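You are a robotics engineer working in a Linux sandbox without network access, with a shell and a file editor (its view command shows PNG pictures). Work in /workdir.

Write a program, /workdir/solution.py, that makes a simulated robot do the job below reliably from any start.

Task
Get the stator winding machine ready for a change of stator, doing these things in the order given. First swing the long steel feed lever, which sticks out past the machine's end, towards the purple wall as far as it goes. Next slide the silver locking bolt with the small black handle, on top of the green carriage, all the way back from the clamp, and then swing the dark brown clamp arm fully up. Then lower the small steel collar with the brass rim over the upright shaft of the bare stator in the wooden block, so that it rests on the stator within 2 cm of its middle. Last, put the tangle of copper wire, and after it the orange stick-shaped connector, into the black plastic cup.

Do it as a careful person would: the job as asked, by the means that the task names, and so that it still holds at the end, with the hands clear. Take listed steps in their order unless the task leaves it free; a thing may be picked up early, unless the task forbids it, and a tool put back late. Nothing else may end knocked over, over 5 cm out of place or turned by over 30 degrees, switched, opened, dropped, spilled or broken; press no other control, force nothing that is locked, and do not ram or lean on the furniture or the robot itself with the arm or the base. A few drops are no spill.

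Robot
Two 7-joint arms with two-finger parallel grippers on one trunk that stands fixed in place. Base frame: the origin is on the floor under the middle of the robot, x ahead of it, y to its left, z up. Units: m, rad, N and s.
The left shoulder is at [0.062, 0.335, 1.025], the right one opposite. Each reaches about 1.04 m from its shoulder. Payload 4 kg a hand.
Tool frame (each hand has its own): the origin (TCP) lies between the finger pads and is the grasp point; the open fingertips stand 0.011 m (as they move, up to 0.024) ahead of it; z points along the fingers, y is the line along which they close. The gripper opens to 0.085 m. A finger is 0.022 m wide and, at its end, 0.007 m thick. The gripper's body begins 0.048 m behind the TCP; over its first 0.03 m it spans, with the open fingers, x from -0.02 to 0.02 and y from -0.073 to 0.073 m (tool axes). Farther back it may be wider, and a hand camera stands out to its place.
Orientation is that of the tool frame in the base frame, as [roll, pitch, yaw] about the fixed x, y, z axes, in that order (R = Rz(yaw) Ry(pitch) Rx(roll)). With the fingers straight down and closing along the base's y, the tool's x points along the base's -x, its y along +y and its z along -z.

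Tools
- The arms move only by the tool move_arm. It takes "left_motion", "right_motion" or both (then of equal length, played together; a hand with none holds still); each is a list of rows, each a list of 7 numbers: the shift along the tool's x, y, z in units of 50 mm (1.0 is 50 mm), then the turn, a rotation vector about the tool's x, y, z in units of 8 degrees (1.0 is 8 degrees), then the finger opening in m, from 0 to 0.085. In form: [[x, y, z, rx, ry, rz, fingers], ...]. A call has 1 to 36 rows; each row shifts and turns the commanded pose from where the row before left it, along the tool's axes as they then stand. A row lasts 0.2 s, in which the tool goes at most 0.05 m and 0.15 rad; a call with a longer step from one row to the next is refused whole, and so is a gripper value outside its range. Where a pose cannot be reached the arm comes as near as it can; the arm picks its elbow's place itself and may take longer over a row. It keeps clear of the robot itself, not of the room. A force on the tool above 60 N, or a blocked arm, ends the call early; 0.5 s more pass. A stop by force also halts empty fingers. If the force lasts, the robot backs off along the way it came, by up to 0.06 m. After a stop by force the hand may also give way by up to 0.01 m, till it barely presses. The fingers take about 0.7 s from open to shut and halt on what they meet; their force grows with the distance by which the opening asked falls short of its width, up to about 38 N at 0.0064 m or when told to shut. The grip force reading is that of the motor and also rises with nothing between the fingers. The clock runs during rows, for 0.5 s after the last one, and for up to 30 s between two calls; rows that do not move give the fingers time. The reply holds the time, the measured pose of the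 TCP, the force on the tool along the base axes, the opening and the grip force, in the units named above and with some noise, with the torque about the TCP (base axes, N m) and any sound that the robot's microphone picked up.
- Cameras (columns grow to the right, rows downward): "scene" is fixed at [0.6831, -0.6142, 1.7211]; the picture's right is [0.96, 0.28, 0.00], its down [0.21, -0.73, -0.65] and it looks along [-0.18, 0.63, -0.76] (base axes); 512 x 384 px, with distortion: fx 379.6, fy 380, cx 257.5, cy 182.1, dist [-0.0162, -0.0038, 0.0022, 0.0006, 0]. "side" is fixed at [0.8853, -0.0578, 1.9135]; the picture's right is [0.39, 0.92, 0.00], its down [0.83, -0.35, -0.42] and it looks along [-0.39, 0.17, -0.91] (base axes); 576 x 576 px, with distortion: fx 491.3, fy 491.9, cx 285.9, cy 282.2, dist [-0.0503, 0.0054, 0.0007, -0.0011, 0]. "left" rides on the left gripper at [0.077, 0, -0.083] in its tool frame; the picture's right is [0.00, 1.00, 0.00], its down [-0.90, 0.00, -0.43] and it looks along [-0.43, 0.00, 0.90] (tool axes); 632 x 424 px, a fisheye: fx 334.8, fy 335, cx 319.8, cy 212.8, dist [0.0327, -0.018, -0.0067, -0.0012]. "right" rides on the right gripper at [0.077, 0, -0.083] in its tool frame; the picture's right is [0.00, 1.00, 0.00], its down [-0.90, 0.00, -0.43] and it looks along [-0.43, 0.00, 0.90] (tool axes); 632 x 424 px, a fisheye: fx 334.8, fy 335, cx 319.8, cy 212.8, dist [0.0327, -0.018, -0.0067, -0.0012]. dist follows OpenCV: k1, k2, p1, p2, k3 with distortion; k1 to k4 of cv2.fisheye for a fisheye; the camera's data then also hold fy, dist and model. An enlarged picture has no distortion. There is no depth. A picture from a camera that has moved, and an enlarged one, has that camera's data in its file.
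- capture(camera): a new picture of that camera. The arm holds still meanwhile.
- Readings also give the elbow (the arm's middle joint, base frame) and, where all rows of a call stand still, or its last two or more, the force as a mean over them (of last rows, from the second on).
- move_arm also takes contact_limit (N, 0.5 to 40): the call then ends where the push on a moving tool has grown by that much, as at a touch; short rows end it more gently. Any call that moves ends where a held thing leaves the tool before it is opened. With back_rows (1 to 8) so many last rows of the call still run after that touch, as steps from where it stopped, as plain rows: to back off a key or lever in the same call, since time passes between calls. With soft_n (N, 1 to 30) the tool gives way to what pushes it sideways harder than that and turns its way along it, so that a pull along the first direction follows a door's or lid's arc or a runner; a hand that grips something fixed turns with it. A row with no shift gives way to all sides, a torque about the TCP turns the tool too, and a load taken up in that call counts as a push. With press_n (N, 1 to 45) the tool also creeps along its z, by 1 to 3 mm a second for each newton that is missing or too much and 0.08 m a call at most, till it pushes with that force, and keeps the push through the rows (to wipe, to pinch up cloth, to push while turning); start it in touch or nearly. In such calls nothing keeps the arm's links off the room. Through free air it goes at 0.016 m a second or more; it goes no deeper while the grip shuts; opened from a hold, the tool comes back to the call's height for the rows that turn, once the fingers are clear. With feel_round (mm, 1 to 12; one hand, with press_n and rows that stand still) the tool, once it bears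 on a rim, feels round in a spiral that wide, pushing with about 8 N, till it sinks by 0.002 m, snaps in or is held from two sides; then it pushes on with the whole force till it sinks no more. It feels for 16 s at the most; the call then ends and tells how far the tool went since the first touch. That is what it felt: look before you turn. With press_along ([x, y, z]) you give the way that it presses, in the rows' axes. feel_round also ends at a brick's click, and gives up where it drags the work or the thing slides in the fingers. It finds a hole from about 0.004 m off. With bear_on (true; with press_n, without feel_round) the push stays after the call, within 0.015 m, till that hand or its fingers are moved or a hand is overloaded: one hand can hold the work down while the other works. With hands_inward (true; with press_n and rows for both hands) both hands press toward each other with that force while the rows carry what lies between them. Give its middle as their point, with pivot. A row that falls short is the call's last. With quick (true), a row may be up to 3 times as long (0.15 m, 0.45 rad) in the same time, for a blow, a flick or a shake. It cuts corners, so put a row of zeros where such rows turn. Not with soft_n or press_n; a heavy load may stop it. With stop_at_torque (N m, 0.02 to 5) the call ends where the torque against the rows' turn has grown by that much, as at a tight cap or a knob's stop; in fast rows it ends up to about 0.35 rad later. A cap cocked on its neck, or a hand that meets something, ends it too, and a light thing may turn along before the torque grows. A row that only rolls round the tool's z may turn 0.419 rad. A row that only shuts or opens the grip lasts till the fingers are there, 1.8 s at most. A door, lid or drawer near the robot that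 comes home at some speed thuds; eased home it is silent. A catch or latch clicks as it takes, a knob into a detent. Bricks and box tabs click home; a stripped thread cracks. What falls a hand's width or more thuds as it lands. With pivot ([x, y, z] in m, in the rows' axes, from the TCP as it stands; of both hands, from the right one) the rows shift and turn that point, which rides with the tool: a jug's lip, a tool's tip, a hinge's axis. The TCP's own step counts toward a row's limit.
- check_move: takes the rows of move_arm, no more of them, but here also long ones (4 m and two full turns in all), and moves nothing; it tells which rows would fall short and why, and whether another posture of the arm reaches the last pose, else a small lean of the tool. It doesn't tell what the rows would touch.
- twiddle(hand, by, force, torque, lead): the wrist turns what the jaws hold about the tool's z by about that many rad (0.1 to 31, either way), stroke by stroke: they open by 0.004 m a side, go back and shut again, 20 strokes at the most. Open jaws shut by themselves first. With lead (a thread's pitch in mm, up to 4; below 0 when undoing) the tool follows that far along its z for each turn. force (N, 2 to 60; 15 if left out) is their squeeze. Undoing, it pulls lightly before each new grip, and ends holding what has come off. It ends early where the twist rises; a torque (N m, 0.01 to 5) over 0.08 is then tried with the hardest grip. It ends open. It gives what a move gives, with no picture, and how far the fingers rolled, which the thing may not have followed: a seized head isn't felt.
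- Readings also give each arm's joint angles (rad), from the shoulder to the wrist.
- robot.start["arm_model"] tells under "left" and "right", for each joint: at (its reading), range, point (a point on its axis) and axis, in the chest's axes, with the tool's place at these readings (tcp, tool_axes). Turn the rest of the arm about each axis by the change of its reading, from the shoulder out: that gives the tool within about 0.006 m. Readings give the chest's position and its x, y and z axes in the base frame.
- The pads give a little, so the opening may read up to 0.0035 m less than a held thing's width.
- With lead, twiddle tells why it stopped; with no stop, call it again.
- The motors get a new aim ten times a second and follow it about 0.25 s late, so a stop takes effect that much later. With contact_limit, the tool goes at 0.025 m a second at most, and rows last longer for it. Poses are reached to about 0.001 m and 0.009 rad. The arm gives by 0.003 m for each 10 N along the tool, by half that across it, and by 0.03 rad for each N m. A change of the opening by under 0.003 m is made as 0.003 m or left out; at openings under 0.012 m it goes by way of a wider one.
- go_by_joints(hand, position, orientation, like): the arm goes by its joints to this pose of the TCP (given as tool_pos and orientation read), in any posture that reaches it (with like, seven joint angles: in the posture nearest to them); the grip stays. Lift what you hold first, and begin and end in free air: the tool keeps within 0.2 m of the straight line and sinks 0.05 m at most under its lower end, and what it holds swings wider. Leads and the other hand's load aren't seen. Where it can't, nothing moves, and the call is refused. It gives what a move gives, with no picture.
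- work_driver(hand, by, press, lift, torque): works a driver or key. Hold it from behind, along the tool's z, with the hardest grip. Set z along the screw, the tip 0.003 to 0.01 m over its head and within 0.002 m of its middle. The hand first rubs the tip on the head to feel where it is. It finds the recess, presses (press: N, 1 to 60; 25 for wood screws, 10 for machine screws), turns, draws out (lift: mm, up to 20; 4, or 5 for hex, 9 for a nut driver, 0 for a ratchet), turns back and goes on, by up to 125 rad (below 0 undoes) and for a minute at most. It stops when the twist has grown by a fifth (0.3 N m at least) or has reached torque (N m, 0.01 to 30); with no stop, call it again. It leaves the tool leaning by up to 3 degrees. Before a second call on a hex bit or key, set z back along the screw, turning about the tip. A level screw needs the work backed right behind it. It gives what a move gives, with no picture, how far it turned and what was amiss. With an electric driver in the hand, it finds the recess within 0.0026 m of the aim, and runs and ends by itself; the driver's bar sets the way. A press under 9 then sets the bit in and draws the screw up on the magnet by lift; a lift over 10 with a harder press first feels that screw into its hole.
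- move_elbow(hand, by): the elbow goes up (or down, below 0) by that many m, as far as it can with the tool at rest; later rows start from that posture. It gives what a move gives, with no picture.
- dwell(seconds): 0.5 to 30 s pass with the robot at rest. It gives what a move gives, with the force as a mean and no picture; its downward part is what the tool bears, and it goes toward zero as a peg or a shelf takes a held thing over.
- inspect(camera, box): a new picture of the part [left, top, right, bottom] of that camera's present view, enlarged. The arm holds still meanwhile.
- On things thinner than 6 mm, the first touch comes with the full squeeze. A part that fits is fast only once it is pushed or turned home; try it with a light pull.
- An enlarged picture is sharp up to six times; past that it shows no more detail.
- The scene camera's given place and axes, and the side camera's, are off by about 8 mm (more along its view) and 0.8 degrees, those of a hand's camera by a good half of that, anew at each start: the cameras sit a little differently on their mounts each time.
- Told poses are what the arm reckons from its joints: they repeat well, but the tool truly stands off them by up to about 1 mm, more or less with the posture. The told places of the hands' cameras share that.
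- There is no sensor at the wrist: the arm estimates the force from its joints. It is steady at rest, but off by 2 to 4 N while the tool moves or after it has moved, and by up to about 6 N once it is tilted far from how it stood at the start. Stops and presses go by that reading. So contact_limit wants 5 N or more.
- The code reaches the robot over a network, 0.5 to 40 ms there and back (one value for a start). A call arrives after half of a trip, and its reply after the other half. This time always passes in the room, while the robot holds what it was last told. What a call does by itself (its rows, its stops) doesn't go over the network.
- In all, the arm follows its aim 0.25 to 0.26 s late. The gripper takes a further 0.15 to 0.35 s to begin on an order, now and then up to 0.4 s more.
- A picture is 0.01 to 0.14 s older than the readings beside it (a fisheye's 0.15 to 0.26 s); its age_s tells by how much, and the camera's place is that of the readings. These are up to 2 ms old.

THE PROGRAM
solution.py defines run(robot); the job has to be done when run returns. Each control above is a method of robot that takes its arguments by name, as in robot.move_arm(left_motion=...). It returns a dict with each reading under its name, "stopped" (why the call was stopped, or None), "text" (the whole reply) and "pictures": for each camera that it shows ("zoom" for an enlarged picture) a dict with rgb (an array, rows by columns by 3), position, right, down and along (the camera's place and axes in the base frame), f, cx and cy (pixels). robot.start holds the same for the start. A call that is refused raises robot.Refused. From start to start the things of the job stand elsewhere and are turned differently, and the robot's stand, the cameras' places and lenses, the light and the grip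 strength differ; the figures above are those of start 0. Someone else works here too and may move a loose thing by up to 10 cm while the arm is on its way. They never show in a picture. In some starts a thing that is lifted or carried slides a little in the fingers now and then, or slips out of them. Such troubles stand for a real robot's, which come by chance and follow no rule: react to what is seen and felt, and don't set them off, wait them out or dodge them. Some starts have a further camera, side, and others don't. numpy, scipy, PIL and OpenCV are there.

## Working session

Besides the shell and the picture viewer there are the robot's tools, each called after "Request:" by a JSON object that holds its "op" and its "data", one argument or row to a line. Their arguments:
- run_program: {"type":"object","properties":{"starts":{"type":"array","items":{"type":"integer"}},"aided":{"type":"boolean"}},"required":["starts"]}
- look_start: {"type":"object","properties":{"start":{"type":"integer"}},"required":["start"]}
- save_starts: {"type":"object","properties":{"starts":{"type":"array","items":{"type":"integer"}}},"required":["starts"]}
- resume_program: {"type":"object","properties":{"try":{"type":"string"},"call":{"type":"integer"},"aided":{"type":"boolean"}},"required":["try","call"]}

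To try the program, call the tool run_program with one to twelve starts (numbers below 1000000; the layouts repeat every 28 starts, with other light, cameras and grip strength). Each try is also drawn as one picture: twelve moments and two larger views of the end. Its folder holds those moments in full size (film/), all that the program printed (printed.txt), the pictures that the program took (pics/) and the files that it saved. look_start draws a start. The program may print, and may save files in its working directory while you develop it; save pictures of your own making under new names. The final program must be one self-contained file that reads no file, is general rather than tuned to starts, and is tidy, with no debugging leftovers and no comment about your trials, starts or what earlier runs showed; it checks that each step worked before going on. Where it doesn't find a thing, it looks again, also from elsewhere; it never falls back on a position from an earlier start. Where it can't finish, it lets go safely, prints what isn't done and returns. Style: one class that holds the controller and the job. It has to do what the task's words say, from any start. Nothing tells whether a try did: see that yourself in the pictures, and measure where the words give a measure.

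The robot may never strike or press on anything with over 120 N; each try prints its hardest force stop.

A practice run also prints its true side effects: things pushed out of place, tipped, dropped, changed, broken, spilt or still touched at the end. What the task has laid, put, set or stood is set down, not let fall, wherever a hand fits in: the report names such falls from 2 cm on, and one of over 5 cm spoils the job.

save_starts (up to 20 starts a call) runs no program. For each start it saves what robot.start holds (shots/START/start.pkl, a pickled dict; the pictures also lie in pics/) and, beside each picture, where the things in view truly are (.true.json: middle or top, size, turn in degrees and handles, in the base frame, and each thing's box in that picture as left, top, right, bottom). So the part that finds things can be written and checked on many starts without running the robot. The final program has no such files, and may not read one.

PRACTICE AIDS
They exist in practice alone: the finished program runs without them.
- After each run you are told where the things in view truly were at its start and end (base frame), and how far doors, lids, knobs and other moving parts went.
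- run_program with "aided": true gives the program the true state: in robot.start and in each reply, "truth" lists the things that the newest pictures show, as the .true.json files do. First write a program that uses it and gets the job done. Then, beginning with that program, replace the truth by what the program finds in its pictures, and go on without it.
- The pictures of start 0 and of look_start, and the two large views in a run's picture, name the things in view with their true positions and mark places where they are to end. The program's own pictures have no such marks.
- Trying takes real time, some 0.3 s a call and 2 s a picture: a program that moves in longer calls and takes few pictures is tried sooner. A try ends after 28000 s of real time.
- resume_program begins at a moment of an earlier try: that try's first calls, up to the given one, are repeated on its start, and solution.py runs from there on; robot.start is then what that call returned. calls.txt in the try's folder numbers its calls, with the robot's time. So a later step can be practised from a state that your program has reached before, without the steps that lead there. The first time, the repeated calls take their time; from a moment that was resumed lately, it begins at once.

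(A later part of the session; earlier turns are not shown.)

```bash
cd /workdir; cat p_head.py p_init.py p_job.py
```

```text
"""Make the stator winding machine ready for a change of stator.

The hand cameras calibrate themselves from a few overlapping pictures, a model of the
machine is fitted to those pictures, and every move is planned against that model.

Machine frame: the origin lies on the machine's bed under the feed lever's pivot, u runs
along the push rod towards the carriage, v away from the purple wall, and w up.
A hand's pose is six numbers: the TCP (base frame), the lean of the fingers from straight
down (a heading times an angle), and the heading of the side that carries the camera.
"""
import itertools
from types import SimpleNamespace

import cv2
import numpy as np
from scipy import ndimage
from scipy.spatial.transform import Rotation

HANDS = ("left", "right")
UP = np.array([0.0, 0.0, 1.0])
FINGERS_DOWN = np.diag([1.0, -1.0, -1.0])
CAMERA_PLACE = np.array([0.077, 0.0, -0.083])
CLEAR_SIGHT = np.array([-0.28, 0.0, 0.96])
MOUNT_SPREAD = np.repeat([0.004, 0.008], 3)
FULL_OPEN = 0.085
ROW_SHIFT, ROW_TURN, MOST_ROWS = 0.05, np.radians(8), 36
POSE_WEIGHTS = np.array([1, 1, 1, 0.3, 0.3, 0.3])
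ELBOW_UP = [0.0, 0.25, 0.0, 1.1, 0.0, 1.6, 0.0]
ELBOW_OUT = [-1.1, 1.3, -1.55, 1.7, -0.55, 0.2, 0.5]

# The machine's dimensions, in the machine frame.
BED_HEIGHT = 0.85
BED = ((-0.11, 0.45), (-0.213, 0.281))
LEVER_HEIGHT, LEVER_GRIP, LEVER_LENGTH, LEVER_WIDTH = 0.082, 0.26, 0.30, 0.022
LEVER_IN, LEVER_OUT = np.radians([152.0, 208.0])
CARRIAGE_TRAVEL = 0.07
BOLT_PEG, BOLT_TRAVEL, BOLT_GUIDE_TOP = np.array([0.2335, 0.1075, 0.21]), 0.055, 0.197
CLAMP_HINGE, CLAMP_RADIUS = np.array([0.291, 0.146, 0.168]), 0.0485
CLAMP_DOWN, CLAMP_UP, CLAMP_CATCH = np.radians([8.3, 123.3, 24.0])
PEG_WIDTH = 0.012
FIXED_BLOCKS = (
    ((-0.098, 0.165), (-0.105, 0.024), (0.0, 0.068)),  # lever pedestal
    ((-0.048, 0.02), (-0.04, 0.078), (0.068, 0.089)),  # lever plate
    ((-0.075, -0.04), (-0.05, 0.01), (0.068, 0.089)),
    ((-0.048, -0.019), (0.053, 0.097), (0.04, 0.07)),  # yoke
    ((0.085, 0.133), (0.05, 0.10), (0.0, 0.082)),  # push rod guide
    ((0.21, 0.45), (0.005, 0.145), (0.0, 0.024)),  # rails
    ((0.225, 0.35), (0.03, 0.116), (0.0, 0.165)),  # carriage
    ((0.238, 0.262), (0.097, 0.118), (0.0, BOLT_GUIDE_TOP)),  # bolt post
    ((0.295, 0.33), (0.11, 0.162), (0.0, 0.135)),  # bracket
    ((0.275, 0.38), (0.2, 0.268), (0.0, 0.007)),  # rod rest
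    ((0.281, 0.36), (0.21, 0.241), (0.0, 0.04)),
    ((0.312, 0.332), (0.24, 0.263), (0.0, 0.018)),
    ((0.39, 0.5), (0.22, 0.25), (0.0, 0.06)),  # foot of the guard
    ((0.45, 1.2), (-0.12, 0.15), (0.0, 0.29)),  # wire guides and flyer
    ((0.48, 1.2), (-0.15, 0.32), (-0.3, 0.48)),  # guard and controls
    ((0.55, 1.2), (0.62, 1.2), (-0.85, 0.2)),  # cabinet
    ((0.03, 0.33), (-0.21, -0.115), (0.0, 0.28)),  # varnish bottles
    ((0.07, 0.15), (-0.1, -0.02), (0.0, 0.11)),  # bearings
    ((0.295, 0.335), (-0.08, -0.04), (0.0, 0.14)),  # oil bottle
    ((-1.0, 1.5), (-0.5, -0.27), (-0.85, 1.5)),  # wall
)
FIXED_RODS = (
    ((-0.02, 0.075, 0.055), (0.24, 0.075, 0.055), 0.01),  # push rod
    ((0.246, 0.226, 0.033), (0.372, 0.226, 0.033), 0.005),  # rod on its rest
    ((0.41, 0.235, 0.03), (0.46, 0.14, 0.25), 0.012),  # wire guide
)

# The loose things.
STAND_SIZE = np.array([0.16, 0.12, 0.10])
STATOR_RADIUS, STATOR_FACE, HUB_TOP, SHAFT_TOP, SHAFT_RADIUS = 0.076, 0.118, 0.129, 0.204, 0.0075
COLLAR_HEIGHT, COLLAR_RADIUS, RIM_RADIUS, RIM_HEIGHT = 0.030, 0.0125, 0.017, 0.006
CUP_HEIGHT, CUP_RADIUS, CUP_FOOT_RADIUS, CUP_FLOOR = 0.04, 0.046, 0.038, 0.004
WIRE_SIZE = np.array([0.032, 0.022, 0.011])
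CONNECTOR_RADIUS = 0.0065
IN_CUP = (0.005, 0.011, 0.017, 0.024)
OFF_THE_BED = IN_CUP + (0.068, 0.087, STAND_SIZE[2], STATOR_FACE + 0.003)
BODIES = {  # three balls in a row about the middle that the cameras find: their places, and their radius
    "collar": ((-0.001, 0, 0.002), 0.016),
    "wire": ((-0.009, 0, 0.009), 0.007),
    "connector": ((-0.033, -0.005, 0.022), CONNECTOR_RADIUS),
}

# Ways out of a grip, as steps back along the hand's heading and up.
RETREATS = np.array([[(0, 0), (0, 15), (0, 30), (0, 50), (0, 80)],
                     [(0, 0), (0, 15), (0, 30), (8, 50), (20, 80)],
                     [(0, 0), (6, 15), (12, 30), (20, 50), (32, 80)],
                     [(0, 0), (12, 8), (26, 16), (42, 32), (60, 60)],
                     [(0, 0), (15, 3), (36, 6), (62, 10), (88, 30)]]) / 1000

# Colours as log(red / green), log(green / blue) and log brightness: the middle and the spread.
PAINTS = {
    "green": ((-0.3, 0.32, 4.8), (0.24, 0.35, 3.0)),
    "brass": ((0.15, 0.45, 4.7), (0.13, 0.17, 1.3)),
    "orange": ((0.53, 0.46, 5.2), (0.16, 0.2, 1.2)),
    "copper": ((0.35, 0.26, 5.1), (0.18, 0.18, 0.8)),
    "brown": ((0.32, 0.19, 4.4), (0.16, 0.16, 1.1)),
    "black": ((0.02, 0.0, 3.4), (0.13, 0.14, 0.85)),
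    "white": ((0.03, 0.0, 5.3), (0.13, 0.14, 0.7)),
}


def unit(vector):
    return vector / (np.linalg.norm(vector, axis=-1, keepdims=True) + 1e-12)


def wrap(angle):
    return (angle + np.pi) % (2 * np.pi) - np.pi


def level(heading):
    """Level unit vectors with these headings."""
    return np.stack([np.cos(heading), np.sin(heading), np.zeros_like(heading)], -1)


def bearing(vector):
    return np.arctan2(vector[..., 1], vector[..., 0])


def turn(rotvec):
    """Rotation matrices of rotation vectors, for any leading shape."""
    rotvec = np.asarray(rotvec, float)
    return Rotation.from_rotvec(rotvec.reshape(-1, 3)).as_matrix().reshape(rotvec.shape + (3,))


def grid(*axes):
    """All combinations of the values given for each column."""
    return np.array(list(itertools.product(*axes)), float)


def axes_of(pose):
    """The tool axes (as columns) of poses."""
    swing = np.stack([pose[..., 4], -pose[..., 3], np.zeros(pose.shape[:-1])], -1)
    return turn(swing) @ turn(pose[..., 5:6] * UP) @ FINGERS_DOWN


def pose_of(place, axes):
    """Poses from TCP places and tool axes."""
    along = axes[..., 2]
    lean = unit(along[..., :2]) * np.arccos(np.clip(-along[..., 2:], -1, 1))
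    pose = np.zeros(np.broadcast_shapes(np.shape(place)[:-1], along.shape[:-1]) + (6,))
    pose[..., :3], pose[..., 3:5] = place, lean
    rest = FINGERS_DOWN @ np.swapaxes(axes_of(pose), -1, -2) @ axes
    pose[..., 5] = bearing(rest[..., 0])
    return pose


def leaning(heading, tilt, spin=0.0):
    """Tool axes with the fingers tilted towards a heading; without spin the camera is on top."""
    heading, tilt, spin = np.broadcast_arrays(heading, tilt, spin)
    return (turn(heading[..., None] * UP) @ turn(tilt[..., None] * [0, -1, 0])
            @ FINGERS_DOWN @ turn(spin[..., None] * UP))


def shifted(pose, shift):
    return pose + np.concatenate([shift, np.zeros_like(shift)], -1)


def between(poses, step=0.015, angle=0.1):
    """A path through poses, filled in with short steps."""
    path = [poses[0]]
    for start, end in zip(poses, poses[1:]):
        change = end - start
        count = max(np.linalg.norm(change[:3]) / step, np.linalg.norm(change[3:]) / angle)
        path.extend(np.linspace(start, end, int(count) + 2)[1:])


def finger_tip(opening):
    """How far the fingertips stand ahead of the TCP at an opening."""
    return -0.033 + np.sqrt(0.0575 ** 2 - (opening / 2 - 0.0055) ** 2)


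def hand_balls(opening, per_link=3):
    """The hand as balls in the tool frame: x, y, z and radius."""
    half, tip = opening / 2, finger_tip(opening)
    crank = np.arccos((half - 0.0055) / 0.0575) - 0.99
    knuckle = np.array([half + 0.0257, tip - 0.051])
    links = (((half + 0.0037, tip - 0.0037), (half + 0.0037, tip - 0.02), 0.0073, 0.0042),
             ((half + 0.006, tip - 0.025), (half + 0.0077, tip - 0.0445), 0.007, 0.006),
             ((half + 0.014, tip - 0.046), knuckle, 0.007, 0.0075),
             (knuckle, (0.0306 + 0.0317 * np.cos(crank), -0.0835 + 0.0317 * np.sin(crank)), 0.007, 0.0075),
             ((half + 0.0077, tip - 0.0445), (0.0132, -0.0775), 0.013, 0.007))
    balls = [(x * across, side * y, z, radius)
             for start, end, across, radius in links for y, z in np.linspace(start, end, per_link)
             for side in (-1, 1) for x in (-1, 1)]
    balls += [(0, y, -0.08, 0.021) for y in (-0.025, 0, 0.025)]
    balls += [(0, 0, z, 0.043) for z in (-0.11, -0.135)]
    balls += [(0, 0, z, 0.05) for z in np.arange(-0.17, -0.33, -0.035)]
    balls += [(0.083, 0, -0.096, 0.024), (0.055, 0, -0.11, 0.02)]
    balls += [(0.058, y, -0.157, 0.025) for y in (-0.028, 0, 0.028)]
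    return np.array(balls)


def pad_stance(axes, width, floor, top):
    """Where the TCP stands, from a point on a support, if the pads come down to a floor over the
    support and what lies of them under a thing's top is centred on the point."""
    pad = grid(np.linspace(-0.011, 0.011, 12), (0,), finger_tip(width) - np.linspace(0, 0.037, 19)) @ np.swapaxes(axes, 1, 2)
    rise = floor - pad[..., 2].min(1)
    touching = (pad[..., 2] + rise[:, None] < top)[..., None]
    return rise[:, None] * UP - (pad * touching).sum(1) / touching.sum(1) * [1, 1, 0]


def retreating(headings, choices):
    """The shifts along the chosen ways out of a grip."""
    steps = RETREATS[choices.astype(int)]
    return steps[..., 1:] * UP - steps[..., :1] * level(headings)[:, None]


def repeats(poses, others):
    """How many of some other poses each pose comes close to."""
    return sum(np.linalg.norm((poses - other) * POSE_WEIGHTS, axis=1) < 0.05 for other in others)


def block_distance(points, bounds):
    bounds = np.asarray(bounds)
    out = np.maximum(bounds[:, 0] - points, points - bounds[:, 1])
    return np.linalg.norm(np.maximum(out, 0), axis=-1) + np.minimum(out.max(-1), 0)


def rod_distance(points, start, end, radius):
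    start, span = np.asarray(start), np.subtract(end, start)
    share = np.clip((points - start) @ span / (span @ span), 0, 1)
    return np.linalg.norm(points - start - share[..., None] * span, axis=-1) - radius


def drum_distance(points, foot, height, radius, wall=None):
    """Distance from an upright drum, or from its wall; radius is a pair: at the foot and the top."""
    rise = points[..., 2] - foot[2]
    out = np.linalg.norm(points[..., :2] - foot[:2], axis=-1) - np.interp(rise, (0, height), radius)
    if wall:
        out = np.abs(out) - wall / 2
    over = np.maximum(rise - height, -rise)
    return np.hypot(np.maximum(out, 0), np.maximum(over, 0)) + np.minimum(np.maximum(out, over), 0)


def clamp_peg(angle):
    """The grip on the clamp's peg (machine frame) at angles of the clamp."""
    return CLAMP_HINGE + CLAMP_RADIUS * np.stack([np.cos(angle), np.zeros_like(angle), np.sin(angle)], -1)


class StatorChange:
    """The robot's controller and the job."""

    def __init__(self, robot):
        self.robot = robot
        self.state = robot.start
        self.arms = {hand: self.read_arm(hand) for hand in HANDS}
        self.aim = {hand: self.measured(hand) for hand in HANDS}
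        self.grip = dict.fromkeys(HANDS, FULL_OPEN)
        self.mount = {hand: np.zeros(6) for hand in HANDS}
        self.machine = SimpleNamespace(origin=None, axes=None, lever=LEVER_IN, bolt=0.0, clamp=CLAMP_DOWN)
        self.things = {}
        self.lost_at = {}
        self.shunned = []
        self.held = None

    def read_arm(self, hand):
        model = self.state["arm_model"][hand]
        joints = np.array(model["point"])
        upper, fore, wrist = np.linalg.norm(np.diff([*joints[1::2], model["tcp"]], axis=0), axis=1)
        return SimpleNamespace(shoulder=joints[1] + self.state["chest position"], upper=upper, fore=fore,
                               wrist=wrist, bend_limit=model["range"][5][1])

    # ----- The machine's handles -----

    def operate(self, name, work):
        """Work a moving part of the machine until it is seen at its far stop."""
        part = PARTS[name]
        for attempt in range(6):
            work(attempt)
            self.look_at_part(name)
            if getattr(self.machine, name) > part.stop - part.slack:
                setattr(self.machine, name, part.stop)
                return
        raise RuntimeError(f"the {name} doesn't go to its stop")

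    def straddle(self, hand, name, pose, back, width):
        """Put the fingers round a handle, coming from some way back; tells whether they feel it."""
        self.make_room(hand)
        if not self.travel(hand, shifted(pose, back), (name,)):
            return False
        self.fingers(hand, width + 0.024)
        return self.move(hand, [pose], contact_limit=12) and abs(self.fingers(hand, 0) - width) < 0.004

    def leave(self, hand, opening, back):
        """Open the fingers and draw the hand back."""
        self.fingers(hand, opening)
        self.aim[hand] = self.measured(hand)
        self.move(hand, [shifted(self.aim[hand], back)])

    def push_handle(self, hand, name, way, back, width, limit):
        """Push a handle, which lies loosely between the fingers, along a way to its stop."""
        if self.straddle(hand, name, way[0], back, width):
            self.fingers(hand, width + 0.005)
            self.move(hand, way[1:], pushing=True, contact_limit=limit)
            setattr(self.machine, name, PARTS[name].stop)
        self.leave(hand, width + 0.028, back)

    def swing_lever(self, attempt):
        angles = np.linspace(self.machine.lever, LEVER_OUT + 0.05, 16)
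        way = pose_of(self.to_base(LEVER_GRIP * level(angles) + (LEVER_HEIGHT + 0.008) * UP),
                      self.machine.axes @ leaning(angles - np.pi, 0.0))
        self.push_handle("right", "lever", way, 0.07 * UP, LEVER_WIDTH, min(20 + 6 * attempt, 38))

    def slide_bolt(self, attempt):
        views = self.look_at_part("bolt")
        self.fit_machine(views, bed_shape() + lever_shape(self.machine.lever) + bolt_shape(self.machine.bolt)
                         + clamp_shape(self.machine.clamp), 0)
        axes = self.machine.axes @ leaning(-np.pi / 2, 0.96)
        slides = np.array([self.machine.bolt, BOLT_TRAVEL + 0.012])
        way = pose_of(self.to_base(BOLT_PEG + [0, 0.011, 0.013] - slides[:, None] * [1, 0, 0]), axes)
        self.push_handle("left", "bolt", way, -0.055 * axes[:, 2], 0.01, min(20 + 6 * attempt, 38))

    def raise_clamp(self, attempt):
        """Swing the clamp up by its peg. Its catch can be too stiff for the stretched arm: then a short flick frees it."""
        caught = self.machine.clamp < CLAMP_DOWN + 0.15
        angles = np.linspace(CLAMP_DOWN if caught else self.machine.clamp, CLAMP_UP + 0.18, 24)
        rolls = np.maximum(angles - CLAMP_CATCH, CLAMP_DOWN) - np.pi / 2
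        axes = self.machine.axes @ turn(rolls[:, None] * [0, -1, 0]) @ leaning(-np.pi / 2, np.pi / 2)
        bulge = 1 + np.interp(angles - CLAMP_DOWN, (0, CLAMP_CATCH, 2 * CLAMP_CATCH), (0, 0.06, 0))
        way = pose_of(self.to_base(CLAMP_HINGE + bulge[:, None] * (clamp_peg(angles) - CLAMP_HINGE)), axes)
        aloof, back = self.to_base([0.22, 0.33, 0.33]), 0.06 * self.machine.axes[:, 1]
        self.travel("left", pose_of(aloof, self.machine.axes @ leaning(-np.pi / 2, 0.96)))
        self.change_posture("left", pose_of(aloof, axes[0]), ELBOW_OUT)
        if caught and attempt:
            if self.straddle("left", "clamp", way[0], back, PEG_WIDTH):
                self.fingers("left", 0.036)
                low, high = (pose_of(way[0, :3] + self.machine.axes @ [-0.15 * rise, 0, rise],
                                     self.machine.axes @ turn([0, -CLAMP_DOWN, 0])
                                     @ leaning(-np.pi / 2, np.pi / 2 + 1.5 * rise, -np.pi / 2))
                             for rise in (-0.01, min(0.05 + 0.01 * attempt, 0.08)))
                self.move("left", [low])
                self.move("left", [high], step=0.12, quick=True)
            self.leave("left", 0.04, back)
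        else:
            self.push_handle("left", "clamp", way, back, PEG_WIDTH, 38)
        self.move("left", [pose_of(aloof, axes_of(self.aim["left"]))])
        self.change_posture("left", self.rest_pose("left"), ELBOW_UP)

    # ----- The loose things -----

    def watch(self, name, plan, stage):
        """Look from a stage of a plan's way whether the thing is still in place, and set the way right by
        a little. If it has moved further, the hand draws back."""
        planned = self.things[name].place
        if self.confirm(self.snap(plan.hand), name):
            change = self.things[name].place - planned
            way = shifted(plan.way, change)
            if (np.linalg.norm(change) < 0.004
                    and self.clearance(way, plan.opening, (name,)).min() > min(plan.gap, 0.003) - 0.001):
                plan.way = way
                return True
        self.move(plan.hand, plan.way[stage:])
        return False

    def drag(self, name, plan):
        """Set the shut fingers on a thing and draw it over the bed."""
        hand = plan.hand
        self.fingers(hand, 0)
        if self.move(hand, plan.way[-2:0:-1], contact_limit=10):
            self.move(hand, [plan.way[0], shifted(plan.way[0], -0.006 * UP)], contact_limit=6)
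        if self.state["stopped"] and np.linalg.norm(self.aim[hand][:3] - plan.way[0, :3]) < 0.006:
            self.move(hand, [shifted(self.aim[hand], plan.pull)], step=0.004)
            self.things[name].place = self.things[name].place + plan.pull
            self.move(hand, [shifted(self.aim[hand], 0.008 * UP)])
            self.move(hand, [shifted(plan.way[0], 0.008 * UP)])
        self.move(hand, plan.way[1:])

    def take(self, name):
        """Try once to take a thing, or to draw it to where it can be taken; tells whether it is in the hand."""
        plan = self.plan_take(name, self.shunned)
        if not plan:
            raise RuntimeError(f"no hand can get at the {name}")
        hand = plan.hand
        self.make_room(hand)
        self.fingers(hand, max(plan.opening, 0.028))
        if not self.travel(hand, plan.way[-1], (name,)):
            self.shunned.append(plan.way[0])
            return False
        if not self.watch(name, plan, 4):
            return False
        if plan.pull is not None:
            self.shunned.append(plan.way[0])
            self.drag(name, plan)
            return False
        self.fingers(hand, plan.opening)
        if self.move(hand, plan.way[3:1:-1], contact_limit=10):
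            if not self.watch(name, plan, 2):
                return False
            self.move(hand, plan.way[1::-1], contact_limit=10)
        self.shunned.append(plan.way[0])
        short = np.linalg.norm(self.aim[hand][:3] - plan.way[0, :3])
        width = self.fingers(hand, 0) if short < 0.003 else 0.0
        if not 0.7 * (plan.opening - 0.014) < width < plan.opening - 0.003:
            self.fingers(hand, plan.opening)
            self.move(hand, plan.way[1 + (short > 0.015) + (short > 0.03):])
            return False
        del self.shunned[-1]
        self.held = self.hold_on(name, hand, self.measured(hand), width)
        self.held.way = plan.way
        self.forget(name)
        self.move(hand, plan.way[1:], step=0.015)
        return self.holding()

    def holding(self):
        """Whether the thing is still in the hand; if it isn't, the hand opens and the thing counts as lost there."""
        hand = self.held.hand
        self.state = self.robot.dwell(seconds=0.5)
        if self.state[f"{hand}_opening"] > 0.5 * self.held.width:
            return True
        self.lost_at[self.held.name], self.held = self.measured(hand)[:3], None
        self.fingers(hand, 0.05)
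        return False

    def let_go(self, opening, way):
        """Open the hand that holds a thing, note the thing as lying there, and go along a way."""
        held, pose = self.held, self.measured(self.held.hand)
        self.fingers(held.hand, opening)
        self.held = None
        self.things[held.name] = SimpleNamespace(place=pose[:3] + axes_of(pose) @ held.centre, heading=pose[5])
        self.move(held.hand, way)

    def put_back(self):
        """Set the held thing down where it was taken."""
        held = self.held
        if self.travel(held.hand, held.way[-1]):
            self.move(held.hand, held.way[-2::-1], contact_limit=8)
            self.let_go(held.width + 0.011, held.way[1:])
            self.forget(held.name)

    def sight_shaft(self, over):
        """From both sides of a pose over the shaft, measure the shaft's top and the collar in the hand.
        Returns the pose that sets the collar on the shaft's top, or None if that isn't seen."""
        held, views = self.held, []
        for step in (-0.03, 0.03):
            if not self.travel(held.hand, shifted(over, step * level(over[5]))):
                return None
            views.append(self.snap(held.hand))
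        top, quality = self.fit_rings(views, shaft_shape(), self.things["stator"].place + SHAFT_TOP * UP, [0.001] * 3)
        if quality < 0.35:
            self.forget("stator")
            return None
        seeming = (top[2] - self.things["stator"].place[2] - SHAFT_TOP) * UP
        offsets = [self.fit_rings([view], collar_shape("brown"), view.tool[:3] + axes_of(view.tool) @ held.centre + seeming,
                                  [0.001, 0.001, 0])[0] - view.tool[:3] for view in views]
        return np.append(top + COLLAR_HEIGHT / 2 * UP - np.mean(offsets, 0), views[0].tool[3:])

    def thread_collar(self, onto):
        """Tap the collar on the shaft's top, at the likeliest places first, until it passes over it."""
        hand = self.held.hand
        spots = grid(*[np.arange(-0.004, 0.0041, 0.0002)] * 2, (0,))
        fits = np.linalg.norm(spots[:, None] - spots, axis=-1) < 0.00045
        chance = (1 + (spots ** 2).sum(1) / 0.001 ** 2) ** -2
        for _ in range(60):
            aim = shifted(onto, spots[np.argmax(fits @ chance)])
            self.move(hand, [shifted(aim, 0.004 * UP)] * 2)
            self.move(hand, [shifted(aim, -0.016 * UP)], step=0.003, contact_limit=7)
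            miss = self.measured(hand)[:3] - onto[:3]
            if self.state[f"{hand}_opening"] < 0.5 * self.held.width or miss[2] < -0.011:
                return self.holding()
            chance[np.linalg.norm((spots - miss)[:, :2], axis=1) < 0.00045] *= 0.15
            self.move(hand, [shifted(self.aim[hand], (0.004 - miss[2]) * UP)])
        return False

    def seat_collar(self):
        """Try once to bring the held collar down the shaft; tells whether it was left resting there."""
        hand, depth = self.held.hand, SHAFT_TOP - HUB_TOP
        plan = self.plan_seat(self.held)
        onto = self.sight_shaft(plan.way[-1]) if plan else None
        if not self.holding() or onto is None:
            return False
        self.move(hand, [shifted(onto, 0.02 * UP)])
        if self.thread_collar(onto):
            for limit in (8, 14, 20):
                self.move(hand, [shifted(self.aim[hand], (onto[2] - depth - 0.008 - self.aim[hand][2]) * UP)],
                          contact_limit=limit)
                if self.aim[hand][2] < onto[2] - depth + 0.012:
                    self.let_go(0.045, [shifted(self.aim[hand], (depth + 0.02) * UP)])
                    return True
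        self.move(hand, [shifted(self.aim[hand], (onto[2] + 0.02 - self.aim[hand][2]) * UP)], step=0.015)
        return False

    def collar_is_on(self):
        """Whether the collar is seen round the foot of the shaft."""
        seat = self.things["stator"].place + (HUB_TOP + COLLAR_HEIGHT / 2) * UP
        views = self.look("left", seat + 0.01 * UP, 2, (0.2, 0.24))
        place, quality = self.fit_rings(views, collar_shape("brown"), seat, [0.001] * 3)
        return quality > 0.15 and np.linalg.norm(place - seat) < 0.008

    def fit_collar(self):
        self.shunned = []
        for _ in range(14):
            self.whereabouts("stator")
            self.whereabouts("collar")
            if not self.take("collar"):
                continue
            self.seat_collar()
            if self.held:
                self.put_back()
            elif self.collar_is_on():
                return
            self.things.pop("collar", None)
        raise RuntimeError("the collar doesn't go onto the shaft")

    def lay_in_cup(self):
        """Try once to lay the held thing in the cup, and look where it then is."""
        hand, name = self.held.hand, self.held.name
        for _ in range(4):
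            cup = self.whereabouts("cup").place
            plan = self.plan_drop(self.held)
            arrived = plan and self.travel(hand, plan.way[-1])
            if not self.holding():
                return
            if arrived and self.confirm(self.snap(hand), "cup") and np.linalg.norm(self.things["cup"].place - cup) < 0.003:
                way = shifted(plan.way, self.things["cup"].place - cup)
                self.move(hand, way[-2::-1], contact_limit=8)
                if not self.holding():
                    self.move(hand, way[1:])
                    return
                if self.aim[hand][2] < way[0, 2] + 0.015:
                    self.let_go(plan.opening, way[1:])
                    self.forget(name)
                    self.find(self.look(hand, cup + 0.015 * UP, 2, (0.2, 0.24)), name, IN_CUP)
                    return
                self.move(hand, way[-1:])
        self.put_back()

    def put_in_cup(self, name):
        self.shunned = []
        for _ in range(14):
            self.whereabouts("cup")
            if self.in_cup(self.whereabouts(name).place):
                return
            if self.take(name):
                self.lay_in_cup()
        raise RuntimeError(f"the {name} doesn't get into the cup")

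    # ----- The job -----

    def run(self):
        steps = [("find the machine", self.survey),
                 ("swing the feed lever", lambda: self.operate("lever", self.swing_lever)),
                 ("slide the locking bolt back", lambda: self.operate("bolt", self.slide_bolt)),
                 ("swing the clamp arm up", lambda: self.operate("clamp", self.raise_clamp)),
                 ("lower the collar onto the stator", self.fit_collar),
                 ("put the wire in the cup", lambda: self.put_in_cup("wire")),
                 ("put the connector in the cup", lambda: self.put_in_cup("connector"))]
        try:
            while steps:
                steps[0][1]()
                del steps[0]
        except (RuntimeError, self.robot.Refused) as trouble:
            print(f"Stopped: {trouble}. Not done: {'; '.join(words for words, _ in steps)}.")
            if self.held:
                self.put_back()
        for hand in HANDS:
            self.rest(hand)
```

```bash
cd /workdir; cat p_see.py p_find.py
```

```text
def view_of(picture, tool, opening):
    """A hand camera's picture with the camera's data, and the hand's pose and opening."""
    told = Rotation.from_matrix(np.array([picture[key] for key in ("right", "down", "along")]).T).as_matrix()
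    return SimpleNamespace(rgb=picture["rgb"], told_axes=told, told_place=np.array(picture["position"]),
                           focal=np.array([picture["f"], picture["fy"]]), dist=np.array(picture["dist"]),
                           centre=np.array([picture["cx"], picture["cy"]]), tool=tool, opening=opening,
                           features=None, tints=None)


def seat_view(view, mount):
    """Place a view's camera, which sits on its mount with this shift and turn."""
    view.place = view.told_place + view.told_axes @ mount[:3]
    view.axes = view.told_axes @ turn(mount[3:])


def project(view, points):
    """The pixels at which a fisheye view shows points."""
    local = (points - view.place) @ view.axes
    out = np.hypot(local[..., :1], local[..., 1:2]) + 1e-9
    angle = np.minimum(np.arctan2(out, local[..., 2:]), 1.3)
    return local[..., :2] / out * angle * np.polyval([*view.dist[::-1], 1], angle ** 2) * view.focal + view.centre


def sight_lines(view, pixels):
    """The directions (camera frame) in which a fisheye view sees pixels."""
    flat = (pixels - view.centre) / view.focal
    out = angle = np.linalg.norm(flat, axis=-1, keepdims=True)
    for _ in range(6):
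        angle = out / np.polyval([*view.dist[::-1], 1], angle ** 2)
    return np.concatenate([unit(flat) * np.sin(angle), np.cos(angle)], -1)


def features_of(view):
    """A view's small SIFT features, as sight lines and descriptors."""
    if view.features is None:
        keys, marks = cv2.SIFT_create(1500, contrastThreshold=0.012).detectAndCompute(
            cv2.cvtColor(view.rgb, cv2.COLOR_RGB2GRAY), None)
        small = [k for k, key in enumerate(keys) if key.size < 10]
        pixels = np.array([keys[k].pt for k in small]).reshape(-1, 2) - 0.25
        marks = marks[small] if small else np.zeros((0, 128))
        view.features = sight_lines(view, pixels), np.sqrt(marks / marks.sum(1, keepdims=True))
    return view.features


def matches(first, second):
    """Pairs of sight lines along which two views see the same spots."""
    (lines, marks), (other_lines, other_marks) = features_of(first), features_of(second)
    if min(len(lines), len(other_lines)) < 2:
        return lines[:0], lines[:0]
    likeness = marks @ other_marks.T
    planes = unit(np.cross(second.place - first.place, lines @ first.axes.T))
    likeness[np.abs(planes @ second.axes @ other_lines.T) > 0.05] = 0
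    partner = likeness.argmax(1)
    runner_up, best = np.partition(likeness, -2, axis=1)[:, -2:].T
    good = (likeness.argmax(0)[partner] == np.arange(len(lines))) & (best > 0.88) & (1 - best < 0.64 * (1 - runner_up))
    return lines[good], other_lines[partner[good]]


def fit_mount(views):
    """Seat a camera's views with the shift and turn on its mount that make them agree, and return those."""
    pairs = [(first, second, *matches(first, second)) for first, second in itertools.combinations(views, 2)
             if np.linalg.norm(first.place - second.place) > 0.02]

    def misses(mount):
        for view in views:
            seat_view(view, mount)
        errors = [np.zeros(0)]
        for first, second, lines, other_lines in pairs:
            base, rays, other_rays = second.place - first.place, lines @ first.axes.T, other_lines @ second.axes.T
            planes, other_planes = np.cross(base, rays), np.cross(base, other_rays)
            errors.append((planes * other_rays).sum(1) / np.sqrt((planes ** 2 + other_planes ** 2).sum(1)))
        return np.concatenate(errors)

    mount = np.zeros(6)
    for scale in np.geomspace(0.012, 0.0018, 12):
        errors = misses(mount)
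        slopes = np.array([(misses(mount + 1e-5 * step) - errors) / 1e-5 for step in np.eye(6)])
        weighted = slopes / (1 + (errors / scale) ** 2) / 0.003 ** 2
        mount -= np.linalg.solve(weighted @ slopes.T + np.diag(MOUNT_SPREAD ** -2),
                                 weighted @ errors + mount / MOUNT_SPREAD ** 2)
    misses(mount)
    return mount


def tints_at(view, pixels):
    """Two hues and the brightness (all logarithmic) at pixels; NaN where the hand is in the way."""
    if view.tints is None:
        shades = np.log(cv2.GaussianBlur(view.rgb.astype(np.float32), (0, 0), 0.6) + 8)
        view.tints = np.dstack([shades[..., :2] - shades[..., 1:], shades.max(2)])
        balls = hand_balls(view.opening, 9)
        balls = balls[(balls[:, 2] > -0.085) & (balls[:, 3] < 0.022)]
        middles = view.tool[:3] + balls[:, :3] @ axes_of(view.tool).T
        sizes = view.focal[0] * (balls[:, 3] + 0.001) / np.linalg.norm(middles - view.place, axis=1)
        for pixel, size in zip(project(view, middles), sizes):
            cv2.circle(view.tints, np.round(pixel).astype(int).tolist(), int(size) + 1, (np.nan,) * 3, -1)
    return cv2.remap(view.tints, pixels.astype(np.float32), None, cv2.INTER_LINEAR, borderValue=(np.nan,) * 3)


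def likeness(tints, paint):
    """How much tints look like a paint, from 0 to 1."""
    middle, spread = np.array(PAINTS[paint], np.float32)
    return 1 / (1 + (((tints - middle) / spread) ** 2).sum(-1) ** 2)


def stroke(corners, count, tube=0.0):
    """Samples of an outline through corners: place, direction and the radius of a tube round it.
    Seen from the camera, the inside lies to the left."""
    corners = np.asarray(corners, float)
    spans = np.diff(corners, axis=0)
    places = corners[:-1, None] + ((np.arange(count) + 0.5) / count)[:, None] * spans[:, None]
    return np.column_stack([places.reshape(-1, 3), np.repeat(unit(spans), count, 0), np.full(len(spans) * count, tube)])


def rod(start, end, radius, count=8):
    return stroke([start, end, start], count, radius)


def ring(middle, radius, count=24, tube=0.0):
    """Samples of a level circle; with a radius below zero its inside and outside change places."""
    angles = np.arange(count) * 2 * np.pi / count
    return np.column_stack([middle + radius * level(angles), level(angles + np.pi / 2), np.full(count, tube)])


def oval(length, width, height):
    return stroke(level(np.linspace(0, 2 * np.pi, 25)) * [length / 2, width / 2, 0] + height * UP, 1)


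def slab(length, width, height, count, tube=0.0):
    """Samples of a level rectangle about the origin."""
    return stroke(np.array([[1, 1, 1], [-1, 1, 1], [-1, -1, 1], [1, -1, 1], [1, 1, 1]]) * [length / 2, width / 2, height],
                  count, tube)


def placed(shape, place, axes=np.eye(3)):
    """A shape, which is a list of strokes with their paints, turned and then shifted."""
    return [(inside, outside, np.column_stack([samples[:, :3] @ axes.T + place, samples[:, 3:6] @ axes.T, samples[:, 6]]))
            for inside, outside, samples in shape]


def contrasts(view, shape, places, axes, reach):
    """How well each sample of a shape stands out in a view, for several places and turns of it.
    The picture is probed up to reach pixels to both sides of the outline."""
    samples = np.vstack([part[2] for part in shape])
    turned = np.swapaxes(axes, 1, 2)
    middles = places[:, None] + samples[:, :3] @ turned
    sights = middles - view.place
    outward = unit(np.cross(sights, samples[:, 3:6] @ turned))
    pixels = 1.2 + (reach - 1.2) * (np.arange(len(samples)) * 0.618 % 1)
    aside = np.linalg.norm(sights, axis=-1) / view.focal[0] * pixels
    tube = samples[:, 6]
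    inner, outer = (tints_at(view, project(view, middles + offset[..., None] * outward))
                    for offset in (np.where(tube > 0, np.maximum(tube - aside, 0), -aside), tube + aside))
    ends = np.cumsum([len(part[2]) for part in shape])[:-1]
    values = []
    for (inside, outside, _), within, without in zip(shape, np.split(inner, ends, 1), np.split(outer, ends, 1)):
        if inside:
            values.append(likeness(within, inside) - likeness(without, inside))
        elif outside:
            values.append(likeness(without, outside) - likeness(within, outside))
        else:
            step = np.linalg.norm((within - without) * [2, 2, 1], axis=-1)
            values.append(step / (step + 0.35))
    return np.hstack(values)


def showing(views, shape, places, axes, reach):
    """How well each view shows a shape, for several places and turns of it."""
    values = np.array([contrasts(view, shape, places, axes, reach) for view in views])
    return np.nansum(values, -1) / np.maximum(np.isfinite(values).sum(-1), 0.7 * values.shape[-1])


def better_half(values):
    """The mean over the better half of the views (two at least), as a thing may be hidden in the others."""
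    return np.sort(values, 0)[-max(2, len(values) // 2):].mean(0)


def climb(score, start, steps, reaches):
    """Better a few numbers by a pattern search, with shorter steps as the probes' reach shrinks."""
    moves = grid(*[(0, -1, 1) if step else (0,) for step in steps]) * steps
    moves = moves[np.count_nonzero(moves, 1) <= 2]
    best = np.array(start, float)
    for stage, reach in enumerate(reaches):
        for _ in range(6):
            options = best + moves / 2 ** stage
            choice = np.argmax(score(options, reach))
            best = options[choice]
            if choice == 0:
                break
    return best


def lever_shape(angle):
    plate = np.column_stack([[(-0.0723, 0.021), (0.0058, -0.0243), (0.0485, 0.066), (0.031, 0.079), (-0.0615, 0.047)],
                             np.full(5, 0.0835)])
    bar = np.outer([0.09, 0.29], level(LEVER_IN)) + LEVER_HEIGHT * UP
    return placed([(None, "green", np.vstack([stroke(plate[:3], 10), stroke(plate[3:], 10)])),
                   ("brown", None, np.vstack([ring([0, 0, 0.086], 0.0135, 16), ring([0.0355, 0.066, 0.086], 0.0085, 12)])),
                   (None, None, rod(*bar, 0.0105, 16))], 0, turn((angle - LEVER_IN) * UP))


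def bed_shape():
    """The parts of the machine that don't move."""
    (front, _), (back, side) = BED
    screws = ((0.2408, 0.133, 0.024), (0.3305, 0.133, 0.024), (0.2405, 0.017, 0.024), (0.1085, 0.075, 0.08))
    return [("green", None, stroke([(0.4, side, 0), (front, side, 0), (front, back, 0)], 10)),
            (None, "green", np.vstack([rod((0.137, 0.075, 0.057), (0.165, 0.075, 0.057), 0.01, 6),
                                       rod((0.245, 0.2265, 0.033), (0.372, 0.2265, 0.033), 0.0042, 12),
                                       ring([0.32, 0.254, 0.011], 0.009, 10),
                                       *[ring(screw, 0.0033, 10) for screw in screws]]))]


def bolt_shape(slide):
    peg = BOLT_PEG - [slide, 0, 0]
    return [(None, None, np.vstack([rod(peg - 0.017 * UP, peg + 0.006 * UP, 0.005),
                                    rod(peg + [0, 0, -0.024], peg + [0.08, 0, -0.024], 0.0055)])),
            ("black", None, rod(peg - 0.017 * UP, peg + 0.006 * UP, 0.0045))]


def clamp_shape(angle):
    knob = clamp_peg(angle)
    peg = rod(knob - [0, 0.028, 0], knob + [0, 0.009, 0], 0.0055)
    hinge = np.array([CLAMP_HINGE[0], 0.1085, CLAMP_HINGE[2]])
    return [(None, None, peg), ("black", None, peg), (None, "green", rod(hinge, hinge + knob - CLAMP_HINGE, 0.005))]


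def collar_shape(outside):
    top, rim = (COLLAR_HEIGHT / 2 - 0.0008) * UP, (RIM_HEIGHT - COLLAR_HEIGHT / 2) * UP
    return [("brass", None, ring(rim, RIM_RADIUS, 32)), (None, outside, ring(rim, RIM_RADIUS + 0.0003, 32)),
            ("white", None, np.vstack([ring(top, 0.012, 32), ring(top, -0.0075, 32)]))]


def shaft_shape():
    return [(None, None, np.vstack([ring(0 * UP, SHAFT_RADIUS), ring(0 * UP, 0.004)]))]


def stator_shape():
    liners = (STATOR_FACE + 0.002) * UP
    return [("brown", None, ring(STATOR_FACE * UP, STATOR_RADIUS, 40)),
            ("white", None, np.vstack([ring(liners, 0.0538, 37), ring(liners, -0.0348, 37)])),
            *placed(shaft_shape(), SHAFT_TOP * UP)]


def stand_shape():
    edges = np.vstack([slab(*STAND_SIZE, 10), slab(*STAND_SIZE[:2], 0, 6)])
    return [(None, None, edges), (None, "green", edges)]


def cup_shape():
    rim = ring(CUP_HEIGHT * UP, CUP_RADIUS + 0.0007, 36)
    return [("black", None, rim), (None, "green", rim)]


def wire_shape():
    inner, outer = oval(0.0244, 0.0164, 0.002), oval(0.0296, 0.019, 0.0015)
    return placed([("copper", None, np.vstack([inner, outer])), (None, None, outer)], 0, turn(-0.4 * UP))


def connector_shape():
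    ends = [stroke([[x, -y, 0], [x, y, 0]], 4) for x, y in ((0.0275, 0.005), (-0.0275, -0.005))]
    return [("orange", None, np.vstack([rod([-0.026, 0, 0], [0.026, 0, 0], 0.006, 12), *ends]))]


def tip_shape():
    tip = rod([-0.037, 0, 0], [-0.029, 0, 0], 0.0035, 6)
    return [("black", None, tip), (None, None, tip)]


def kind(shape, paint, paint_height, size, enough, middle=0.0, headings=(0,), detail=None, turns=(0,)):
    """What is known of a loose thing: its outline, its paint and how high and how large that shows, the
    least fit that convinces, the height of its middle, the headings to try, and a detail that settles them."""
    return SimpleNamespace(shape=shape, paint=paint, paint_height=paint_height, size=size, enough=enough,
                           middle=middle, headings=np.radians(headings), detail=detail, turns=np.radians(turns))


KINDS = {
    "stator": kind(stator_shape(), "brown", STATOR_FACE, 0.04, 0.3, detail=stand_shape(), turns=range(180)),
    "cup": kind(cup_shape(), "black", 0.03, 0.025, 0.25),
    "collar": kind(collar_shape("green"), "brass", RIM_HEIGHT, 0.011, 0.3, COLLAR_HEIGHT / 2),
    "connector": kind(connector_shape(), "orange", CONNECTOR_RADIUS, 0.009, 0.42, CONNECTOR_RADIUS,
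                      range(0, 180, 15), tip_shape(), (0, 180)),
    "wire": kind(wire_shape(), "copper", 0.007, 0.007, 0.47, WIRE_SIZE[2] / 2, range(0, 180, 20)),
}

# The machine's moving parts: the hand that works each, where to look, its outline, its settings and its far stop.
PARTS = {
    "lever": SimpleNamespace(hand="right", spot=(-0.05, 0.02, 0.1), shape_at=lever_shape,
                             settings=np.radians(np.arange(140, 216, 0.5)), stop=LEVER_OUT, slack=0.03),
    "bolt": SimpleNamespace(hand="left", spot=(0.25, 0.12, 0.2), shape_at=bolt_shape,
                            settings=np.arange(-0.003, 0.06, 0.001), stop=BOLT_TRAVEL, slack=0.004),
    "clamp": SimpleNamespace(hand="left", spot=(0.28, 0.13, 0.21), shape_at=clamp_shape,
                             settings=np.radians(np.arange(4, 131, 1.5)), stop=CLAMP_UP, slack=0.11),
}

    # ----- Finding -----

    def set_machine(self, x, y, heading):
        self.machine.origin, self.machine.axes = np.array([x, y, BED_HEIGHT]), turn(heading * UP)

    def guess_machine(self, views):
        """Place the machine roughly, by its green outline; tells how much of the green that explains."""
        pixels = grid(np.arange(10, 630, 14), np.arange(10, 420, 14))
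        votes = np.hstack([likeness(tints_at(view, pixels[None])[0], "green") - 0.4 for view in views])
        rays = np.vstack([sight_lines(view, pixels) @ view.axes.T for view in views])
        eyes = np.repeat([view.place for view in views], len(pixels), 0)
        eyes, rays, votes = (array[np.isfinite(votes)] for array in (eyes, rays, votes))
        body = np.array([(BED[0][0], 1.2), BED[1], (-BED_HEIGHT, 0.0)]).T

        def score(options, _=None):
            axes = turn(options[:, 2:] * UP)
            starts = (eyes - (options * [1, 1, 0] + BED_HEIGHT * UP)[:, None]) @ axes
            cuts = (body[:, None, None] - starts) / (rays @ axes)
            return (np.maximum(cuts.min(0).max(-1), 0) < cuts.max(0).min(-1)) @ votes

        options = grid(np.arange(0.3, 1.1, 0.15), np.arange(-0.6, 0.7, 0.15), np.radians(np.arange(-90, 91, 15)))
        options = np.array([climb(score, start, (0.08, 0.08, 0.15), range(5))
                            for start in options[np.argsort(-score(options))[:4]]])
        self.set_machine(*options[np.argmax(score(options))])
        return score(options).max() / (np.maximum(votes, 0).sum() + 50)

    def fit_machine(self, views, shape, span):
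        """Place the machine so that a shape (machine frame) fits the views; tells how well it does."""
        def score(options, reach):
            return showing(views, shape, options * [1, 1, 0] + BED_HEIGHT * UP,
                           turn(options[:, 2:] * UP), reach).mean(0)

        steps = np.array([0.008, 0.008, 0.025])
        options = [*self.machine.origin[:2], bearing(self.machine.axes[:, 0])] + grid(*[range(-span, span + 1)] * 3) * steps
        best = climb(score, options[np.argmax(score(options, 10))], steps / 2, (6, 3, 2, 1.2, 1.2))
        self.set_machine(*best)
        return score(best[None], 1.2)[0]

    def survey(self):
        """Find the machine, calibrate the hand cameras on it, and find what lies on it."""
        views = [self.view_in(self.state, hand) for hand in HANDS]
        for heading in (0.0, 0.7, -0.7):
            if self.guess_machine(views) > 0.35:
                break
            for hand in HANDS:
                self.move(hand, [pose_of(self.arms[hand].shoulder + [0.35, 0, 0.3], leaning(heading, 0.6))])
                views.append(self.snap(hand))
        for hand in HANDS:
            self.change_posture(hand, self.rest_pose(hand), ELBOW_UP) or self.rest(hand)
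        seen = {hand: [] for hand in HANDS}
        for distances in ((0.3, 0.36, 0.42), (0.45, 0.5), (0.26, 0.3)):
            for hand, spot in zip(HANDS, ((0.14, 0.16, 0.04), (-0.02, 0.07, 0.1))):
                seen[hand] += self.look(hand, self.to_base(spot), 5, distances)
                self.mount[hand] = fit_mount(seen[hand])
            views = seen["left"] + seen["right"]
            if self.fit_machine(views, bed_shape() + lever_shape(self.machine.lever), 3) > 0.36:
                break
            self.guess_machine(views)
        else:
            raise RuntimeError("the machine can't be made out")
        self.machine.lever = self.read_part(views, "lever")[0]
        for name in KINDS:
            self.find(views, name, (0.0,))
        for name in ("stator", "cup"):
            self.whereabouts(name)

    def read_part(self, views, name):
        """The setting at which a moving part of the machine shows best, and how well it shows."""
        part = PARTS[name]
        scores = [showing(views, part.shape_at(setting), self.machine.origin[None], self.machine.axes[None], 3).mean()
                  for setting in part.settings]
        return part.settings[np.argmax(scores)], max(scores)

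    def look_at_part(self, name):
        """Look how a moving part of the machine stands, and return the pictures."""
        part, views = PARTS[name], []
        for distances in ((0.22, 0.26), (0.3, 0.34), (0.18, 0.2)):
            views += self.look(part.hand, self.to_base(part.spot), 2, distances)
            setting, quality = self.read_part(views, name)
            if quality > 0.27:
                break
        setattr(self.machine, name, setting)
        return views

    def fit_thing(self, views, name, near, span):
        """The best fit of a loose thing within some span of a place, at the height of that place."""
        known = KINDS[name]

        def score(options, reach, shape=known.shape):
            return better_half(showing(views, shape, options[:, :3], turn(options[:, 3:] * UP), reach))

        step = 0.002 + 0.1 * known.size
        offsets = np.arange(-(span // step), span // step + 1) * step
        options = grid(near[0] + offsets, near[1] + offsets, near[2:], known.headings)
        coarse = step * views[0].focal[0] / np.mean([np.linalg.norm(view.place - near) for view in views]) + 2
        steps = np.array([step / 2, step / 2, 0, 0.12 * (len(known.headings) > 1)])
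        best = climb(score, options[np.argmax(score(options, coarse))], steps, (0.7 * coarse, 3, 2, 2))
        options = best + known.turns[:, None] * [0, 0, 0, 1]
        heading = options[np.argmax(score(options, 2, known.detail)), 3] if known.detail else best[3]
        return SimpleNamespace(place=best[:3], heading=heading, quality=score(best[None], 0.5 * coarse)[0])

    def paint_spots(self, views, name, support, count):
        """Places over the bed, at the level of a support, where the views agree on a thing's paint."""
        known, step = KINDS[name], 0.003
        u, v = np.meshgrid(*[np.arange(low - 0.02, high + 0.02, step) for low, high in BED])
        points = self.to_base(np.stack([u, v, np.full_like(u, support + known.paint_height)], -1))
        paints = np.nan_to_num([likeness(tints_at(view, project(view, points)), known.paint) for view in views])
        paint = (paints.mean(0) + better_half(paints)) / 2
        blobs = ndimage.gaussian_filter(paint, known.size / step) - ndimage.gaussian_filter(paint, 2 * known.size / step)
        peaks = blobs == ndimage.maximum_filter(blobs, 5)
        return points[peaks][np.argsort(-blobs[peaks])[:count]] + (known.middle - known.paint_height) * UP

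    def find(self, views, name, supports):
        """Find a loose thing anywhere over the bed, at the level of one of some supports; tells whether it did."""
        known = KINDS[name]
        fits = [self.fit_thing(views, name, spot, 0.8 * known.size) for support in supports
                for spot in self.paint_spots(views, name, support, 8 if name in BODIES else 3)]
        fits = [fit for fit in fits if fit.quality > known.enough and self.could_lie(name, fit.place)]
        if fits:
            self.things[name] = max(fits, key=lambda fit: fit.quality)
        return bool(fits)

    def could_lie(self, name, place):
        """Whether something would bear a loose thing at a place, and nothing else be there."""
        if name in ("stator", "cup"):
            return True
        others = [thing.place for other, thing in self.things.items() if other != name and other in BODIES]
        return self.in_cup(place) or (-0.003 < self.free_space(place, (name,)) < KINDS[name].middle + 0.008
                                      and all(np.linalg.norm(place - other) > 0.024 for other in others))

    def in_cup(self, place):
        cup = self.things["cup"].place
        return np.linalg.norm((place - cup)[:2]) < CUP_FOOT_RADIUS and place[2] < cup[2] + CUP_HEIGHT

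    def whereabouts(self, name):
        """A loose thing's place and heading; if they aren't known it is looked for, first where it last was."""
        spots = [self.to_base(spot) for spot in ((0.17, 0.17, 0.02), (-0.03, 0.09, 0.02), (0.2, -0.03, 0.02))]
        if name in self.lost_at:
            spots.insert(0, self.lost_at[name] * [1, 1, 0] + (BED_HEIGHT + 0.012) * UP)
        for spot, hand in itertools.product(spots, HANDS):
            if name not in self.things:
                views = self.look(hand, spot, 4, (0.25, 0.32), spread=0.09)
                if not self.find(views, name, (0.0,)) and name in BODIES:
                    self.find(views, name, OFF_THE_BED)
        if name not in self.things:
            raise RuntimeError(f"the {name} can't be found")
        return self.things[name]

    def forget(self, name):
        self.lost_at[name] = self.things.pop(name).place

    def confirm(self, view, name):
        """Bring a loose thing's place up to date from one picture, or forget it if it isn't there."""
        fit = self.fit_thing([view], name, self.things[name].place, 0.012)
        if fit.quality < 0.85 * KINDS[name].enough:
            self.forget(name)
            return False
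        if name == "connector" and np.cos(fit.heading - self.things[name].heading) < 0:
            fit.heading += np.pi
        self.things[name] = fit
        return True

    def fit_rings(self, views, shape, near, steps):
        """The place near another at which a small round shape fits views best, and how well it does."""
        def score(options, reach):
            return showing(views, shape, options, np.tile(np.eye(3), (len(options), 1, 1)), reach).mean(0)

        options = near + grid(*[range(-4, 5)] * 2, (0,)) * 0.0015
        best = climb(score, options[np.argmax(score(options, 5))], steps, (3, 2, 1.2, 1.2))
        return best, score(best[None], 2)[0]
```

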